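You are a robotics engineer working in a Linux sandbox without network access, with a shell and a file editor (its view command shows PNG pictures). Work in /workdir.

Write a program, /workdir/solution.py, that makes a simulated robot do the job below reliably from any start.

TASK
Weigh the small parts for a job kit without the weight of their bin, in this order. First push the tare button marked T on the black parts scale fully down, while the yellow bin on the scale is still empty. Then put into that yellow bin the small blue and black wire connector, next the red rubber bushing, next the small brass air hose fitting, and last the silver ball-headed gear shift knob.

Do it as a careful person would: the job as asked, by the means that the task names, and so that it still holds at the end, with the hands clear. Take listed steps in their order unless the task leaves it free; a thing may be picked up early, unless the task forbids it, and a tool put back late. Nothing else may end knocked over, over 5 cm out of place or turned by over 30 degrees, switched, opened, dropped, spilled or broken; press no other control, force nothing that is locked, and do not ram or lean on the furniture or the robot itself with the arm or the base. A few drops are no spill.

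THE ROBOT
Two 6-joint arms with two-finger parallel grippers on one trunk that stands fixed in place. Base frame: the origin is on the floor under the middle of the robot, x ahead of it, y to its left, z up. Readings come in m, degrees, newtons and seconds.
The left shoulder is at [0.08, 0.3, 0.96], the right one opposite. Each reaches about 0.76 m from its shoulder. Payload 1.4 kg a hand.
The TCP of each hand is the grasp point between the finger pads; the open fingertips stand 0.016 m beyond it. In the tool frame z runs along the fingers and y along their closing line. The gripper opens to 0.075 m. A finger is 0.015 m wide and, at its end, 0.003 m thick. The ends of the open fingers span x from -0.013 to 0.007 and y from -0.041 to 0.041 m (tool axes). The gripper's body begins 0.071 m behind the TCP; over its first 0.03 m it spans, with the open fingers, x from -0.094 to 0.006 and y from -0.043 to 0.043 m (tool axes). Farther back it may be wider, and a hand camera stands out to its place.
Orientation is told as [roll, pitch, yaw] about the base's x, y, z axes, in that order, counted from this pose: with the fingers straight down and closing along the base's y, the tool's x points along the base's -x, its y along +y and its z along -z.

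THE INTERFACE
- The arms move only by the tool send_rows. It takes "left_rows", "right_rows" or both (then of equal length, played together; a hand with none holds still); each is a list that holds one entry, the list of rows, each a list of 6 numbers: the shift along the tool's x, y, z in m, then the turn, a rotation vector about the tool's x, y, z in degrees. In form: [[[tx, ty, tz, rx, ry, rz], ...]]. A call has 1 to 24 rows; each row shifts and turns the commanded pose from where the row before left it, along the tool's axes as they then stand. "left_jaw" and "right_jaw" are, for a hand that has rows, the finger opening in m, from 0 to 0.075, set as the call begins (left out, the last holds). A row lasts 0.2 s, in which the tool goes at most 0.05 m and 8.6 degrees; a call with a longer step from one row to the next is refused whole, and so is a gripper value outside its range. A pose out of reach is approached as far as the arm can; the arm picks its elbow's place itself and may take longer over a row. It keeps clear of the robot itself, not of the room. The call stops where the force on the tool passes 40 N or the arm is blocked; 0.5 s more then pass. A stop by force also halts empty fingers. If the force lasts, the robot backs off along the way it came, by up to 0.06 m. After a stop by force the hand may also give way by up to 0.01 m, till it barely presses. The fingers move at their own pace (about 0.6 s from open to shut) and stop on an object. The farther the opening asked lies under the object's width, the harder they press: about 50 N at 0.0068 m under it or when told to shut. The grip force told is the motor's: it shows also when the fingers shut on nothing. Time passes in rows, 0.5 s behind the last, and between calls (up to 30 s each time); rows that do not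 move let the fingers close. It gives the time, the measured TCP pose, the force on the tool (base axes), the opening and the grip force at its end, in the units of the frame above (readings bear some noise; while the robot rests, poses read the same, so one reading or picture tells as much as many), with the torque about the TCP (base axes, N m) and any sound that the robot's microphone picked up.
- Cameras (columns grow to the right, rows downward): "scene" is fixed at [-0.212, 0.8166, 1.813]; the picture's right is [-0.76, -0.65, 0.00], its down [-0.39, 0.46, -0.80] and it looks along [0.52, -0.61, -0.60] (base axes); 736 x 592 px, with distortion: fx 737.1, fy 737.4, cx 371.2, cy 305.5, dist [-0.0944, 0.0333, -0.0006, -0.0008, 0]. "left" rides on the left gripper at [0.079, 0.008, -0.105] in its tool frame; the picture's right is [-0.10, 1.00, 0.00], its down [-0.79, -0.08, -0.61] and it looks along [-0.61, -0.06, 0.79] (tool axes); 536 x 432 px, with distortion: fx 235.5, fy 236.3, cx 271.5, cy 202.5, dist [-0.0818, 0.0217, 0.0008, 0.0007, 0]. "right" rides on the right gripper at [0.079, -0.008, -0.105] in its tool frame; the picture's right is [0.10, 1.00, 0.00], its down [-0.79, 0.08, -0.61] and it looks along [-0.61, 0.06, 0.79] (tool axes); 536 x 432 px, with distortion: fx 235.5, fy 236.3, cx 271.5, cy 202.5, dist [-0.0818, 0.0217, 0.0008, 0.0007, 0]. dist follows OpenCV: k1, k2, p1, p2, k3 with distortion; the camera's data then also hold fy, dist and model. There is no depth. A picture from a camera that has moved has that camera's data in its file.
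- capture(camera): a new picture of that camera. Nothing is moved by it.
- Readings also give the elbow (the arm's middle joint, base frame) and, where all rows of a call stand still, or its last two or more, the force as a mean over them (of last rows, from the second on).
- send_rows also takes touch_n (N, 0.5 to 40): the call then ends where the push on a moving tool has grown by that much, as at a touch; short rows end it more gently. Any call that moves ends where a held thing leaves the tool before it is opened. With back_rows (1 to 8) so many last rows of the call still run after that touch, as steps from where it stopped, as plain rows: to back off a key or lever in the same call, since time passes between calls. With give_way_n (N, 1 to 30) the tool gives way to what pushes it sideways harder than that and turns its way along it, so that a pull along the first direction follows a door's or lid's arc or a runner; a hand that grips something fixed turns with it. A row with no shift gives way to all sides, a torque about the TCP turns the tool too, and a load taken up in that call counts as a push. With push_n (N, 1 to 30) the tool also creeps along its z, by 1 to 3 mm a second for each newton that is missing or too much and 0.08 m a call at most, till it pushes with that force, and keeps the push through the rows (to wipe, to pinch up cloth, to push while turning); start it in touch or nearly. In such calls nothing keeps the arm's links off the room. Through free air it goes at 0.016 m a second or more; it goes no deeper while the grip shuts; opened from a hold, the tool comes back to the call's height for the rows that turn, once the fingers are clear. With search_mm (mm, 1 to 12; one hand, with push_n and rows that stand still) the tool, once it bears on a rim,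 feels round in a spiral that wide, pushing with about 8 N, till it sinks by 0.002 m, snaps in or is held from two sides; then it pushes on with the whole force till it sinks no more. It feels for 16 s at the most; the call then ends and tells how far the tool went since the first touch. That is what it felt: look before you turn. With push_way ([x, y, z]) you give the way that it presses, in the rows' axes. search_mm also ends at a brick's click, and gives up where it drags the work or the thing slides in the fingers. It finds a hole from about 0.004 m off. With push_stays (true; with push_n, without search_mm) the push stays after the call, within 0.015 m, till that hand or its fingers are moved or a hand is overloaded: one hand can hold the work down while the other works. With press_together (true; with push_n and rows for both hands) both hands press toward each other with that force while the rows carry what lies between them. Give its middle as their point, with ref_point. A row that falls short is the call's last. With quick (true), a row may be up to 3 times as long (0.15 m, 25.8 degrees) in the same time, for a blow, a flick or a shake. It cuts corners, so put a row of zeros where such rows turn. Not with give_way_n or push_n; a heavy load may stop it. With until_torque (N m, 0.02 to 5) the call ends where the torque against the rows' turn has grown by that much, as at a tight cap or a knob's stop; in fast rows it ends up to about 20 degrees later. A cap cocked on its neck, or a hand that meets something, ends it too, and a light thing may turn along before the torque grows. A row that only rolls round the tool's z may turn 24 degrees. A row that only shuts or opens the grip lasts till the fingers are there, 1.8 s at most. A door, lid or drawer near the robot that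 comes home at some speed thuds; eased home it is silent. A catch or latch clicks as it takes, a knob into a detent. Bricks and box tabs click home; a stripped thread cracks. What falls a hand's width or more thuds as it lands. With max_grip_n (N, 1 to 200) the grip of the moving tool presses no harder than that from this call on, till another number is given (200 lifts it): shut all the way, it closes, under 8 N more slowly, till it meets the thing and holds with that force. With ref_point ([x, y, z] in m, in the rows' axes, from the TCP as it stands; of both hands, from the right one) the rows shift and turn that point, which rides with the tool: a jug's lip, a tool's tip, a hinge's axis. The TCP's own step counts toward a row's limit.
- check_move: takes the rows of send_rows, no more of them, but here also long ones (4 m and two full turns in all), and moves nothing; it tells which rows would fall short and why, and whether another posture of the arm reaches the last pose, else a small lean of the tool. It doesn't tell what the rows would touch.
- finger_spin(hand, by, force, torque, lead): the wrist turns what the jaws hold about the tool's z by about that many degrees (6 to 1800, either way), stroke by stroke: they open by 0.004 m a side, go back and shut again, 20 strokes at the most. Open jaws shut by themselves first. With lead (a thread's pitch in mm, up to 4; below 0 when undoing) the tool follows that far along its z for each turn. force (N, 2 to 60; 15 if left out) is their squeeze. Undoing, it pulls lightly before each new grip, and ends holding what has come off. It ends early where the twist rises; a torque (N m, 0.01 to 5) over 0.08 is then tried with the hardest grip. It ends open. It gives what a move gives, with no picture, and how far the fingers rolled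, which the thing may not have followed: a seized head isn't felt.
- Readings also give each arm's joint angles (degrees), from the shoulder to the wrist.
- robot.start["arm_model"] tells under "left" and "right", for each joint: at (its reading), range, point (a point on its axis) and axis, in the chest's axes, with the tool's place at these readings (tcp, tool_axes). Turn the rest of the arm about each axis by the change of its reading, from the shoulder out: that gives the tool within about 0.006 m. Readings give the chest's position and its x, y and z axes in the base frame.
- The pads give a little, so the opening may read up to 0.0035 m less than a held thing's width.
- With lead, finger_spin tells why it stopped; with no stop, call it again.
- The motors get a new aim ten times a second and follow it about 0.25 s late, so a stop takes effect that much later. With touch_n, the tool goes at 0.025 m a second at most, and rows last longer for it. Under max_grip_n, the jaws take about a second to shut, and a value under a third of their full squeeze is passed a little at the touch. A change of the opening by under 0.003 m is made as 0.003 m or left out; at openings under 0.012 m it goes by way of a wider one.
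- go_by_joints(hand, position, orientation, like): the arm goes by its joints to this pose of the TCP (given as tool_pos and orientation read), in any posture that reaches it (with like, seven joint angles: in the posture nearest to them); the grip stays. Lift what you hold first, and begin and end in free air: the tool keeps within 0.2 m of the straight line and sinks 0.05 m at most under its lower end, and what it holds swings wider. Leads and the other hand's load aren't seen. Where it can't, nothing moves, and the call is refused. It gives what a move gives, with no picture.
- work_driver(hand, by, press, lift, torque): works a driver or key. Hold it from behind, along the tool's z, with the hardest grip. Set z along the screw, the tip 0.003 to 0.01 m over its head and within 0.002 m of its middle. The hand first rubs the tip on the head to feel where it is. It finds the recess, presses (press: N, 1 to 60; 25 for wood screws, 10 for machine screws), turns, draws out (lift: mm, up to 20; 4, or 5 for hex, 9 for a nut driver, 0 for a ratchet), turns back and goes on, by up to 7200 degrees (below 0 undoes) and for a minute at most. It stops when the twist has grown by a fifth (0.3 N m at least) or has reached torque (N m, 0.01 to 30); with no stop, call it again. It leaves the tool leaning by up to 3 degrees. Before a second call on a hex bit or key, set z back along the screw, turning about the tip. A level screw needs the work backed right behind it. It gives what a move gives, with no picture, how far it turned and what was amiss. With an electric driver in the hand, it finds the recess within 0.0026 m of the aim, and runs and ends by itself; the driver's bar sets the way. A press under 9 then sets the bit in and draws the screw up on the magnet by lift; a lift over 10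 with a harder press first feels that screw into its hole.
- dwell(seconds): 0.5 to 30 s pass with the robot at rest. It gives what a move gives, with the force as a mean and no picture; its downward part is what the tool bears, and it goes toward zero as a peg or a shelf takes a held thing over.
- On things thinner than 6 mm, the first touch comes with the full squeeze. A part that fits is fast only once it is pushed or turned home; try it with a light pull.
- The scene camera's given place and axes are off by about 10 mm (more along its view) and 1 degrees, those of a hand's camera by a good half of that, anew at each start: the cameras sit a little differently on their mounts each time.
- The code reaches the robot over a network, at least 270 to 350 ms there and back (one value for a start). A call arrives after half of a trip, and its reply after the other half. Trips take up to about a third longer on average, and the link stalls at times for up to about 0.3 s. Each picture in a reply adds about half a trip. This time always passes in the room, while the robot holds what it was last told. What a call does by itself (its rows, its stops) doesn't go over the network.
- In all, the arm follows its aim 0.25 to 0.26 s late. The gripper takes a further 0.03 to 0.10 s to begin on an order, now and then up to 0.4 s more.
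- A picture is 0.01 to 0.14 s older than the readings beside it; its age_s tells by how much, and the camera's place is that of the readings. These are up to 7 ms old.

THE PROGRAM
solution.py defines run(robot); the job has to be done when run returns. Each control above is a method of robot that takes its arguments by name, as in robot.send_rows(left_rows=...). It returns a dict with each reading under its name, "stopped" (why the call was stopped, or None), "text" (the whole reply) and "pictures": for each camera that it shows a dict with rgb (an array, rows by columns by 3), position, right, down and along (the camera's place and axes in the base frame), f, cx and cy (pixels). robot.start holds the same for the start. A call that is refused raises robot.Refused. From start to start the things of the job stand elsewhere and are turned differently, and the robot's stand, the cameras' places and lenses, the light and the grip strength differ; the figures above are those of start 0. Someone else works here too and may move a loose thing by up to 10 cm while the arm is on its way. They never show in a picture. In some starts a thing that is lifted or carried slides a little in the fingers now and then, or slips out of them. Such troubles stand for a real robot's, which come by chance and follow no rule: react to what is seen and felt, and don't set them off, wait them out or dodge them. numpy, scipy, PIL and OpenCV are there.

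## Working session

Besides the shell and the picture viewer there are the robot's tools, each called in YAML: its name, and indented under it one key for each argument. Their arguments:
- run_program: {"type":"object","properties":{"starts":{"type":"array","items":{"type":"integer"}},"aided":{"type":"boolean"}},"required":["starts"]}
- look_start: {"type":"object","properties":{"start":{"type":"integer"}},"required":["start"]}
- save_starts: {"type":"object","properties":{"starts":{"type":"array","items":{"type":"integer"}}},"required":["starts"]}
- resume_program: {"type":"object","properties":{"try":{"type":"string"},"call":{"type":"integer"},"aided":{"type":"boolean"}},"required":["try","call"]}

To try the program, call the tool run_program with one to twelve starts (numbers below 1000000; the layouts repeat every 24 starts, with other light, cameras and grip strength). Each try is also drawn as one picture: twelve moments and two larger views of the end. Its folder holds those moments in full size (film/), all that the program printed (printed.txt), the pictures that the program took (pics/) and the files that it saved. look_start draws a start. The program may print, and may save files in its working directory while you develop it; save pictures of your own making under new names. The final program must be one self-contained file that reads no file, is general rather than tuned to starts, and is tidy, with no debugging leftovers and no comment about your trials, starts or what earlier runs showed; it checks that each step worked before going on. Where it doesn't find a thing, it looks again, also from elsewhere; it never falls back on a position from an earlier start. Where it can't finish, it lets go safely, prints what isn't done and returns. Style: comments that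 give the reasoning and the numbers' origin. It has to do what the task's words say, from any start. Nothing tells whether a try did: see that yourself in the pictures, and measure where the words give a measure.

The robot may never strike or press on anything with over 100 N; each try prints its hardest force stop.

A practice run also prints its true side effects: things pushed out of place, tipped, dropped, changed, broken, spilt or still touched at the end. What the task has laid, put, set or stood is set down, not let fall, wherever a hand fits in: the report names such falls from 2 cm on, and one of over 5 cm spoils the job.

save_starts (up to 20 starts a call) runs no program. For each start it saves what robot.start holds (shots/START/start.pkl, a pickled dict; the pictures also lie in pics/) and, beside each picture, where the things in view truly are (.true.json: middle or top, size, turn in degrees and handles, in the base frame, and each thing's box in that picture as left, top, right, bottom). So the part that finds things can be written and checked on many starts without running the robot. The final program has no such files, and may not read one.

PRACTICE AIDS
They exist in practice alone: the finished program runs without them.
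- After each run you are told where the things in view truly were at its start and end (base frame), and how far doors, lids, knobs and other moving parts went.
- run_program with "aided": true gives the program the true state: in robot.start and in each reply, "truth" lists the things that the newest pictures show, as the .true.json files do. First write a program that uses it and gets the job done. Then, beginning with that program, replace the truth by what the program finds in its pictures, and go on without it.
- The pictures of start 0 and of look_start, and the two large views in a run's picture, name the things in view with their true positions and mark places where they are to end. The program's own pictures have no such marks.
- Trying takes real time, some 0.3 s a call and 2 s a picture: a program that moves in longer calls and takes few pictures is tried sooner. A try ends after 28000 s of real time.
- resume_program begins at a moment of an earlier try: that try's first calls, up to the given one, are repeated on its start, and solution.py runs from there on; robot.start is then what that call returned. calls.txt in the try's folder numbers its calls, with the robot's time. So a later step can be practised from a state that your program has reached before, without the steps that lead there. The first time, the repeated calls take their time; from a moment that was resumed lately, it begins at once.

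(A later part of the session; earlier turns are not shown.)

```bash
cd /workdir; ls; ls src dev; wc -l src/*.py
```

```text
dev
pics
runs
shots
solution.py
src
start0
tab.py
dev:
Tw6.pkl
a1.py
cam.py
corpus.py
data.py
e1.py
e2.py
e3.py
e4.py
f1.py
g1.py
g2.py
g3.py
g4.py
g5.py
g6.py
g7.py
g8.py
g9.py
kin.py
logs.py
mont.py
sfm.py
sfm6.pkl
t1.py
t2.py
t3.py
t4.py
v.sh
views.pkl
views.py
ws.py

src:
00_head.py
10_geometry.py
20_arm_model.py
30_bin.py
40_parts.py
50_vision.py
60_planning.py
70_hand.py
    9 src/00_head.py
  142 src/10_geometry.py
  175 src/20_arm_model.py
  215 src/30_bin.py
   76 src/40_parts.py
  284 src/50_vision.py
  260 src/60_planning.py
  116 src/70_hand.py
 1277 total
```

```bash
cd /workdir; cat src/00_head.py src/10_geometry.py src/20_arm_model.py src/30_bin.py
```

```text
from collections import namedtuple
from itertools import product

import cv2
import numpy as np
from scipy import ndimage
from scipy.optimize import least_squares, minimize
from scipy.spatial import ConvexHull
from scipy.spatial.transform import Rotation

# ------------------------------------------------------------------ geometry

# Tool axes with the fingers straight down, from which orientations are told.
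FINGERS_DOWN = np.diag([-1.0, 1.0, -1.0])
UP = np.array([0.0, 0.0, 1.0])


def turn(vector):
    """Rotation matrix of a rotation vector in radians."""
    return cv2.Rodrigues(np.asarray(vector, float))[0]


def turn_vector(matrix):
    return Rotation.from_matrix(matrix).as_rotvec()


def pose(rotation, position):
    result = np.eye(4)
    result[:3, :3], result[:3, 3] = rotation, position
    return result


def flat_pose(x, y, z, yaw):
    return pose(turn([0, 0, yaw]), [x, y, z])


def shifted(frame, shift):
    return pose(frame[:3, :3], frame[:3, 3] + shift)


def nudged(frame, twist):
    """A frame shifted by twist[:3] and turned in place by twist[3:]."""
    return pose(turn(twist[3:]) @ frame[:3, :3], frame[:3, 3] + twist[:3])


def twist_between(start, end):
    return np.r_[end[:3, 3] - start[:3, 3],
                 turn_vector(end[:3, :3] @ start[:3, :3].T)]


def out_of(frame, points):
    """Points given in a frame, expressed in that frame's parent."""
    return np.asarray(points, float) @ frame[:3, :3].T + frame[:3, 3]


def into(frame, points):
    return (np.asarray(points, float) - frame[:3, 3]) @ frame[:3, :3]


def unit(vectors):
    return vectors / (np.linalg.norm(vectors, axis=-1, keepdims=True) + 1e-12)


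def grid(*axes):
    return np.stack(np.meshgrid(*axes, indexing="ij"), -1).reshape(-1, len(axes))


def hand_axes(heading, tilt, roll):
    """Tool axes, from degrees: the fingers lean by tilt from straight down
    toward the compass heading, and the hand is rolled about them."""
    heading, tilt, roll = np.radians([heading, tilt, roll])
    return (turn([0, 0, heading]) @ turn([0, -tilt, 0]) @ FINGERS_DOWN
            @ turn([0, 0, roll]))


class Picture:
    """A picture with its lens; frame is the camera's pose."""

    def __init__(self, data):
        self.rgb = np.ascontiguousarray(data["rgb"], dtype=np.uint8)
        self.size = np.array(self.rgb.shape[1::-1])
        self.focal = np.array([data["f"], data.get("fy", data["f"])])
        self.centre = np.array([data["cx"], data["cy"]])
        self.dist = np.array(data.get("dist", np.zeros(5)), float)
        axes = np.c_[data["right"], data["down"], data["along"]]
        self.frame = pose(Rotation.from_matrix(axes).as_matrix(), data["position"])
        self.hidden = np.zeros(self.rgb.shape[:2], np.uint8)  # by the hand

    def pixels(self, local):
        """Pixels of points given in the camera's own frame."""
        flat = local[..., :2] / np.maximum(local[..., 2:], 1e-3)
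        x, y = np.moveaxis(np.clip(flat, -3, 3), -1, 0)
        k1, k2, p1, p2, k3 = self.dist
        r2 = x * x + y * y
        radial = 1 + r2 * (k1 + r2 * (k2 + r2 * k3))
        bent = np.stack([x * radial + 2 * p1 * x * y + p2 * (r2 + 2 * x * x),
                         y * radial + 2 * p2 * x * y + p1 * (r2 + 2 * y * y)], -1)
        return bent * self.focal + self.centre

    def project(self, points):
        return self.pixels(into(self.frame, points))

    def rays(self, pixels):
        lens = np.array([[self.focal[0], 0, self.centre[0]],
                         [0, self.focal[1], self.centre[1]], [0, 0, 1]])
        flat = cv2.undistortPoints(np.asarray(pixels, float).reshape(-1, 1, 2),
                                   lens, self.dist)[:, 0]
        return unit(np.c_[flat, np.ones(len(flat))]) @ self.frame[:3, :3].T

    def on_level(self, pixels, height):
        """Where the pixels' rays meet a level plane."""
        rays, eye = self.rays(pixels), self.frame[:3, 3]
        return eye + rays * (height - eye[2]) / np.minimum(rays[:, 2:], -1e-3)

    def shows(self, pixels, border=2):
        inside = np.all((pixels > border) & (pixels < self.size - 1 - border), -1)
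        return inside & (sample(self.hidden, pixels, order=0) == 0)


def sample(image, pixels, order=1):
    return ndimage.map_coordinates(image, [pixels[..., 1], pixels[..., 0]],
                                   order=order, mode="nearest")


def find_edges(image, pixels, normals, reach, outermost=False):
    """Offset and size of the steepest fall of an image along each normal. Where
    outermost is set, a fall does not count if the image rises again beyond it."""
    steps = np.arange(-reach - 1, reach + 1.01, 0.25)
    profile = sample(image, pixels[:, None] + steps[:, None] * normals[:, None])
    profile = np.where(np.reshape(outermost, (-1, 1)),
                       np.maximum.accumulate(profile[:, ::-1], 1)[:, ::-1], profile)
    fall = ndimage.gaussian_filter1d(profile[:, :-8] - profile[:, 8:], 2, axis=1)
    best = fall.argmax(1)
    inner = (best > 0) & (best < fall.shape[1] - 1)
    return steps[4:-4][best], fall.max(1) * inner


def slopes(function, values, step=1e-5):
    """A function's value and its Jacobian (last axis) by finite differences."""
    here = function(values)
    return here, np.stack([(function(values + step * axis) - here) / step
                           for axis in np.eye(len(values))], -1)


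def climb(function, start, steps):
    """A local maximum, as (value, place)."""
    fit = minimize(lambda trial: -function(start + trial * steps), np.zeros(len(steps)),
                   method="Nelder-Mead", options={
                       "initial_simplex": np.eye(len(steps) + 1, len(steps), -1),
                       "xatol": 0.1, "fatol": 0.003})
    return -fit.fun, start + fit.x * steps

# ------------------------------------------------------------ the arm's build

class Chain:
    """Closed-form kinematics, with lengths and ranges from the arm model.

    A vertical axis turns a plane that holds three parallel joints; the last two
    axes meet in one point of that plane, the wrist.
    """

    def __init__(self, start, side):
        model, real = start["arm_model"][side], [0, 1, 3, 4, 5, 6]
        chest = np.array(start["chest position"])
        points = np.array(model["point"])[real] + chest
        axes = unit(np.array(model["axis"])[real])
        tool = pose(np.array(model["tool_axes"]).T, np.array(model["tcp"]) + chest)
        wrist = points[5] + axes[5] * ((points[4] - points[5]) @ axes[5])
        self.root = np.r_[points[0][:2], points[1][2]]
        self.lengths = np.linalg.norm(
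            np.diff([self.root, *points[1:4], wrist], axis=0), axis=1)
        self.wrist = into(tool, wrist)
        angles, _, own_axes = self.solve(tool[:3, :3], tool[:3, 3])
        sense = np.sign((own_axes * axes).sum(1))[:, None]
        room = np.array(model["range"])[real] - np.array(model["at"])[real, None]
        self.limits = np.sort(angles[:, None] + sense * room, axis=1)
        # A nearly straight elbow gains no reach and moves in jerks.
        self.limits[2, 0] = 14

    def solve(self, rotation, position):
        """Joint angles (degrees), points and axes for one or many tool poses."""
        offset, upper, fore, link = self.lengths
        wrist = position + rotation @ self.wrist
        outward = unit((wrist - self.root) * [1, 1, 0])
        across = np.cross(UP, outward)
        shoulder = self.root + offset * outward
        fingers = np.broadcast_to(rotation[..., 2], wrist.shape)
        aside = (fingers * across).sum(-1)
        link_way = unit(fingers - aside[..., None] * across)
        knuckle = wrist - link * link_way

        def lean(way):
            return np.arctan2((way * outward).sum(-1), way[..., 2])

        span = np.linalg.norm(knuckle - shoulder, axis=-1)
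        bend = np.arccos(np.clip((span ** 2 - upper ** 2 - fore ** 2)
                                 / (2 * upper * fore), -1, 1))
        raised = lean(knuckle - shoulder) - np.arctan2(
            fore * np.sin(bend), upper + fore * np.cos(bend))
        elbow = shoulder + upper * (np.sin(raised)[..., None] * outward
                                    + np.cos(raised)[..., None] * UP)
        pitch = (lean(link_way) - raised - bend + np.pi) % (2 * np.pi) - np.pi
        hinge = np.cross(across, link_way)
        roll = np.arctan2(-(rotation[..., 1] * hinge).sum(-1),
                          (rotation[..., 0] * hinge).sum(-1))
        angles = [np.arctan2(outward[..., 1], outward[..., 0]), raised, bend,
                  pitch, np.arcsin(aside), roll]
        return (np.degrees(np.stack(angles, -1)),
                np.stack([shoulder - offset * outward, shoulder, elbow, knuckle,
                          wrist, wrist], -2),
                np.stack([np.cross(outward, across), across, across, across,
                          -hinge, fingers], -2))

    def angles(self, tool):
        return self.solve(tool[:3, :3], tool[:3, 3])[0]

    def forward(self, angles):
        """The tool's pose at these joint angles."""
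        swing, raised, bend, pitch, aside, roll = np.radians(angles)
        leans = np.r_[np.pi / 2, np.cumsum([raised, bend, pitch])]
        wrist = [self.lengths @ np.sin(leans), 0, self.lengths @ np.cos(leans)]
        rotation = (turn([0, 0, swing]) @ turn([0, leans[-1], 0])
                    @ turn([-aside, 0, 0]) @ turn([0, 0, roll]))
        return pose(rotation, self.root + turn([0, 0, swing]) @ wrist - rotation @ self.wrist)

    def lifted(self, tool, height):
        """The pose raised by the shoulder alone. The bench is at shoulder height,
        so this goes almost straight up, and it never leaves the arm's reach."""
        angles, points, _ = self.solve(tool[:3, :3], tool[:3, 3])
        angles[1] -= np.degrees(height / np.linalg.norm((tool[:3, 3] - points[1])[:2]))
        return self.forward(angles)

    def room(self, rotation, position):
        """Degrees left to the nearest joint limit; below 0 is out of reach."""
        angles = self.solve(rotation, position)[0]
        return np.minimum(angles - self.limits[:, 0],
                          self.limits[:, 1] - angles).min(-1)


FULLY_OPEN = 0.075
FINGERTIP = np.array([0.0, 0.0, 0.016])
# Straight stretches of a finger's outline as the hand camera sees it, measured
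# in its pictures: (x, distance from the pad, z) in tool axes at both ends, and
# whether the free side lies away from (+1) or toward (-1) the other finger.
FINGER_EDGES = [((0.006, 0.0030, 0.013), (0.006, 0.0066, -0.007), 1),
                ((0.006, 0.0085, -0.015), (0.006, 0.0210, -0.045), 1),
                ((-0.013, 0.0, 0.006), (-0.040, 0.0016, -0.024), -1)]
# Cross sections of the wedge-shaped finger: z, least x, greatest x, thickness.
FINGER_SECTIONS = np.array([[-0.071, -0.080, 0.007, 0.024],
                            [-0.050, -0.064, 0.007, 0.023],
                            [-0.011, -0.028, 0.007, 0.007],
                            [0.010, -0.010, 0.007, 0.0035],
                            [0.016, -0.005, 0.004, 0.002]])


def finger_points(opening, sign, levels, across=2):
    """Points on both faces of one finger, in tool axes."""
    points = []
    for z in levels:
        low, high, thick = (np.interp(z, FINGER_SECTIONS[:, 0], column)
                            for column in FINGER_SECTIONS.T[1:])
        points.append(grid(np.linspace(low, high, across),
                           sign * (opening / 2 + np.array([0, thick])), [z]))
    return np.concatenate(points)


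def hand_silhouette(picture, mount, opening):
    """Mask of the pixels that the hand covers in its own camera."""
    mask = np.zeros_like(picture.hidden)
    pieces = [finger_points(opening, sign, FINGER_SECTIONS[k:k + 2, 0])
              for sign in (-1, 1) for k in range(len(FINGER_SECTIONS) - 1)]
    pieces.append(grid([-0.09, 0.007], [-0.05, 0.05], [-0.056, -0.2]))
    for piece in pieces:
        corners = picture.pixels(into(mount, piece)).round().astype(np.int32)
        cv2.fillConvexPoly(mask, cv2.convexHull(corners), 1)
    return cv2.dilate(mask, np.ones((5, 5), np.uint8))


def finger_outline(picture, mount, opening):
    """Points of FINGER_EDGES, their pixels and normals toward the free side."""
    points, normals = [], []
    for sign in (-1, 1):
        for first, last, free in FINGER_EDGES:
            line = (np.linspace(first, last, 12) + [0, opening / 2, 0]) * [1, sign, 1]
            along = np.gradient(picture.pixels(into(mount, line)), axis=0)
            normal = unit(along[:, ::-1] * [1, -1])
            points.append(line)
            normals.append(normal * np.sign(normal[:, :1]) * sign * free)
    points = np.concatenate(points)
    return points, picture.pixels(into(mount, points)), np.concatenate(normals)


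def fit_mount(told, shots):
    """The camera's true pose in the tool frame, from (picture, opening) pairs
    that show the dark fingers before something brighter. Also gives the share of
    the outline that was found."""
    darkness = [-picture.rgb.max(2).astype(np.float32) for picture, _ in shots]
    # The mount is off by about 6 mm, so three times that is searched.
    shifts = grid(*[np.arange(-0.018, 0.0181, 0.002)] * 3)
    score = 0
    for (picture, opening), dark in zip(shots, darkness):
        points, _, normals = finger_outline(picture, told, opening)
        pixels = picture.pixels(into(told, points - shifts[:, None]))
        step = sample(dark, pixels - 3 * normals) - sample(dark, pixels + 3 * normals)
        score = score + np.clip(step, -40, 40).mean(1)
    twist = np.r_[shifts[score.argmax()], 0, 0, 0]
    spread = np.array([0.006] * 3 + [0.007] * 3)
    for reach in (6, 3, 2):
        found = []
        for (picture, opening), dark in zip(shots, darkness):
            points, pixels, normals = finger_outline(picture, nudged(told, twist), opening)
            offset, fall = find_edges(dark, pixels, normals, reach)
            sure = fall > 15
            found.append((picture, points[sure], normals[sure],
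                          (pixels + offset[:, None] * normals)[sure]))

        def misses(trial, found=found):
            mount = nudged(told, trial)
            return np.concatenate(
                [((picture.pixels(into(mount, points)) - seen) * normals).sum(1)
                 for picture, points, normals, seen in found] + [0.4 * trial / spread])

        fit = least_squares(misses, twist, loss="cauchy", f_scale=reach / 4, x_scale=spread)
        twist = fit.x
    share = (np.abs(fit.fun[:-6]) < 1).sum() / (len(points) * len(shots))
    return nudged(told, twist), share

# ------------------------------------------------- the bin, used as a landmark

# The bin's frame lies in the middle of its underside, with +y toward the front,
# which is half as high as the other walls; the side walls slope down to it.
BIN_HALF_WIDTH, BIN_HALF_LENGTH, BIN_HEIGHT = 0.0525, 0.09, 0.075
BIN_WALL, BIN_FRONT_HEIGHT, BIN_SLOPE_START = 0.003, 0.0375, 0.054
BIN_CORNERS = np.array([
    [x, y, z] for x in (-BIN_HALF_WIDTH, BIN_HALF_WIDTH) for y, z in [
        (-BIN_HALF_LENGTH, 0), (BIN_HALF_LENGTH, 0), (BIN_HALF_LENGTH, BIN_FRONT_HEIGHT),
        (BIN_SLOPE_START, BIN_HEIGHT), (-BIN_HALF_LENGTH, BIN_HEIGHT)]])
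# Heights of the bench and of the scale's plate. Each hand measures its own
# height against the bin, so an error of a centimetre or two here cancels.
BENCH = 0.93
PLATE = BENCH + 0.018
# The scale's plate in the bin's frame, and the floor of the bin.
SCALE_X, SCALE_Y = (-0.128, 0.092), (-0.085, 0.085)
BIN_FLOOR = PLATE + BIN_WALL


def rim_height(y):
    return np.interp(y, [BIN_SLOPE_START, BIN_HALF_LENGTH], [BIN_HEIGHT, BIN_FRONT_HEIGHT])


def behind_bin(bin_frame, eyes, points, short=0.0):
    """Whether a wall of the bin stands between the eyes and the points; a wall
    within short of a point does not count."""
    eyes, points = into(bin_frame, eyes), into(bin_frame, points)
    points = points + short * unit(eyes - points)
    blocked = False
    half = [BIN_HALF_WIDTH, BIN_HALF_LENGTH]
    for axis, sign in product((0, 1), (-1, 1)):
        share = (sign * half[axis] - eyes[..., axis]) / ((points - eyes)[..., axis] + 1e-9)
        meet = eyes + share[..., None] * (points - eyes)
        blocked = blocked | ((share > 0) & (share < 1) & (abs(meet[..., 1 - axis]) < half[1 - axis])
                             & (meet[..., 2] < rim_height(meet[..., 1])))
    return blocked


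def yellowness(rgb):
    """High on the bin; low on the mat, and on wood and paper, which hold blue."""
    red, green, blue = np.moveaxis(rgb.astype(np.float32), -1, 0)
    return np.minimum(red, 1.2 * green) - blue


def yellow_mask(rgb):
    hue, saturation, value = cv2.split(cv2.cvtColor(rgb, cv2.COLOR_RGB2HSV))
    return (hue >= 18) & (hue <= 33) & (saturation > 160) & (value > 70)


def find_bin(picture):
    """The bin's pose as one picture has it, or None. Each broad yellow patch is
    tried; the bin is the one that its outline covers best."""
    # Opening by 11 pixels takes the yellow cord out.
    mask = cv2.morphologyEx(yellow_mask(picture.rgb).astype(np.uint8), cv2.MORPH_CLOSE,
                            np.ones((3, 3), np.uint8))
    mask = cv2.morphologyEx(mask, cv2.MORPH_OPEN, np.ones((11, 11), np.uint8))
    _, labels, stats, middles = cv2.connectedComponentsWithStats(mask)
    best, best_overlap = None, 0.8
    for label in np.flatnonzero(stats[1:, cv2.CC_STAT_AREA] > 1500) + 1:
        # The hull takes the label on the front in.
        patch = cv2.fillConvexPoly(np.zeros_like(mask), cv2.convexHull(
            cv2.findNonZero((labels == label).astype(np.uint8))), 1) & (picture.hidden == 0)

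        def overlap(place, patch=patch):
            corners = picture.project(out_of(flat_pose(*place), BIN_CORNERS))
            painted = cv2.fillConvexPoly(np.zeros_like(mask), cv2.convexHull(
                (corners * 16).astype(np.int32)), 1, shift=4) & (picture.hidden == 0)
            return np.count_nonzero(painted & patch) / np.count_nonzero(painted | patch)

        x, y, _ = picture.on_level(middles[label], PLATE + BIN_HEIGHT / 2)[0]
        for yaw in np.radians(np.arange(0, 360, 45)):
            # The height is left free, since the hand's own tilt is not yet known.
            value, place = climb(overlap, np.array([x, y, PLATE, yaw]), [0.01, 0.01, 0.01, 0.15])
            if value > best_overlap and abs(place[2] - PLATE) < 0.06:
                best, best_overlap = flat_pose(*place[:2], PLATE, place[3]), value
    return best


def bin_outline(picture, bin_frame):
    """Points along the bin's outline, their pixels and outward normals."""
    corners = out_of(bin_frame, BIN_CORNERS)
    local = into(picture.frame, corners)
    # The hull is taken as seen toward the bin, which holds even if a corner
    # lies beside the lens.
    toward = unit(local.mean(0))
    sideways = unit(np.cross([0, 1, 0], toward))
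    flat = local @ np.c_[sideways, np.cross(toward, sideways)] / np.maximum(
        local @ toward, 1e-3)[:, None]
    order = ConvexHull(flat).vertices
    points, ways = [], []
    for first, last in zip(corners[order], corners[np.roll(order, -1)]):
        count = int(np.linalg.norm(last - first) / 0.004)
        points += list(np.linspace(first, last, count + 1)[1:-1])
        ways += [unit(last - first)] * (count - 1)
    points = np.array(points)
    pixels = picture.project(points)
    along = picture.project(points + 1e-4 * np.array(ways)) - pixels
    return points, pixels, unit(along[:, ::-1] * [1, -1])


class PoseFilter:
    """Kalman filter for the gap between a hand's read and true pose.

    "True" means relative to the bin as first located, which is all the job needs.
    The gap is modelled by its causes, so that what is learnt in one posture
    carries over to the next; every picture that shows the bin corrects it.
    """

    # Spreads before the first picture, in the order of the state.
    SPREAD = np.r_[
        np.radians([0.15, 0.15, 0.15, 0.25, 0.25, 0.3]),  # play in each joint
        np.radians([0.8, 0.8, 0.8, 1.5, 1.5, 1.5]),  # zero of each joint
        np.radians([1.5, 1.5, 3.0]),  # sag of the lifting joints per metre of lever
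        [0.003] * 3, np.radians([2.0] * 3),  # seat of the hand on the wrist
        [0.015, 0.015, 0.006], np.radians([0.3, 0.3, 2.0]),  # pose of the bin
        0.5]  # pixels by which blur widens a bright outline
    PLAY, BIN_SLIDE = slice(0, 6), [21, 22, 26]

    def __init__(self, chain, bin_frame):
        self.chain, self.bin_frame = chain, bin_frame
        self.state = np.zeros(len(self.SPREAD))
        self.covariance = np.diag(self.SPREAD ** 2)

    def effects(self, read):
        """The twist of the tool that each entry of the state causes, for one
        read pose or a stack of them."""
        rotation, tcp = read[..., :3, :3], read[..., None, :3, 3]
        _, points, axes = self.chain.solve(rotation, tcp[..., 0, :])
        levers = np.linalg.norm((points[..., 4:5, :] - points)[..., :2], axis=-1, keepdims=True)
        tool_axes, base_axes = rotation.swapaxes(-1, -2), np.eye(3) + 0 * rotation

        def about(ways, centre):
            return np.concatenate([np.cross(ways, tcp - centre), ways], -1)

        def along(ways):
            return np.concatenate([ways, 0 * ways], -1)

        joints = about(axes, points)
        return np.concatenate(
            [joints, joints, (joints * levers)[..., 1:4, :],
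             along(tool_axes), about(tool_axes, tcp),
             along(base_axes), about(base_axes, self.bin_frame[:3, 3]),
             0 * joints[..., :1, :]], -2).swapaxes(-1, -2)

    def true(self, read):
        return nudged(read, self.effects(read) @ self.state)

    def to_read(self, true):
        """The reading at which the hand truly has this pose."""
        read = true
        for _ in range(3):
            read = nudged(true, -self.effects(read) @ self.state)
        return read

    def doubt_bin(self):
        """Allow for the bin having been nudged on the scale."""
        self.covariance[self.BIN_SLIDE, self.BIN_SLIDE] += np.array([0.002, 0.002, 0.015]) ** 2

    def correct(self, picture, read, mount):
        """Fit the bin's outline and give the picture its true camera pose.
        Tells how many points of the outline agree."""
        # The play is taken up anew by every move.
        self.state[self.PLAY] = self.covariance[self.PLAY] = self.covariance[:, self.PLAY] = 0
        self.covariance[self.PLAY, self.PLAY] = np.diag(self.SPREAD[self.PLAY] ** 2)
        # Only seven mixtures of the state show: the twist and the widening.
        shown = np.r_[self.effects(read), np.eye(len(self.state))[-1:]]
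        expected, doubt = shown @ self.state, shown @ self.covariance @ shown.T
        fit = self.fit_outline(picture, lambda twist: nudged(read, twist) @ mount,
                               expected, doubt)
        agreeing = 0
        if fit is not None:
            found, left_doubt, agreeing = fit
            gain = self.covariance @ shown.T @ np.linalg.inv(doubt)
            self.state += gain @ (found - expected)
            self.covariance += gain @ (left_doubt - doubt) @ gain.T
        picture.frame = self.true(read) @ mount
        return agreeing

    def fit_outline(self, picture, camera_at, expected, doubt):
        yellow = yellowness(picture.rgb)
        mask = cv2.GaussianBlur(yellow_mask(picture.rgb).astype(np.float32), (0, 0), 1.0)
        found, weight = expected.copy(), np.linalg.inv(doubt)
        # The clean mask guides the wide search; the plain colour has the finer edge.
        for image, least, reach in ([(mask, 0.3, reach) for reach in (40, 25, 15, 8, 5)]
                                    + [(yellow, 15, 3), (yellow, 15, 2)]):
            picture.frame = camera_at(found[:6])
            points, pixels, normals = bin_outline(picture, self.bin_frame)
            # The label on the front has edges of its own, just inside the bin's.
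            on_front = into(self.bin_frame, points)[:, 1] > BIN_SLOPE_START
            offset, fall = find_edges(image, pixels, normals, reach, on_front)
            seen = pixels + offset[:, None] * normals
            in_view = picture.shows(pixels, 4)
            sure = (in_view & (fall > least) & picture.shows(seen + 2 * normals)
                    & (sample(mask, seen - 3 * normals) > 0.5))
            if sure.sum() < 15:
                return None
            points, normals, seen = points[sure], normals[sure], seen[sure]

            def misses(trial, points=points, normals=normals, seen=seen):
                pixels = picture.pixels(into(camera_at(trial[:6]), points))
                return ((pixels - seen) * normals).sum(1) + trial[6]

            for _ in range(3):
                miss, slope = slopes(misses, found)
                # Neighbours along an edge err alike, so each counts as good to
                # half the reach only; far outliers count hardly at all.
                trust = 1 / (1 + (3 * miss / reach) ** 2) / (reach / 2) ** 2
                information = weight + slope.T @ (trust[:, None] * slope)
                found -= np.linalg.solve(
                    information, slope.T @ (trust * miss) + weight @ (found - expected))
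        agreeing = (np.abs(misses(found)) < 1).sum()
        if agreeing < max(15, 0.55 * in_view.sum()):
            return None
        return found, np.linalg.inv(information), agreeing
```

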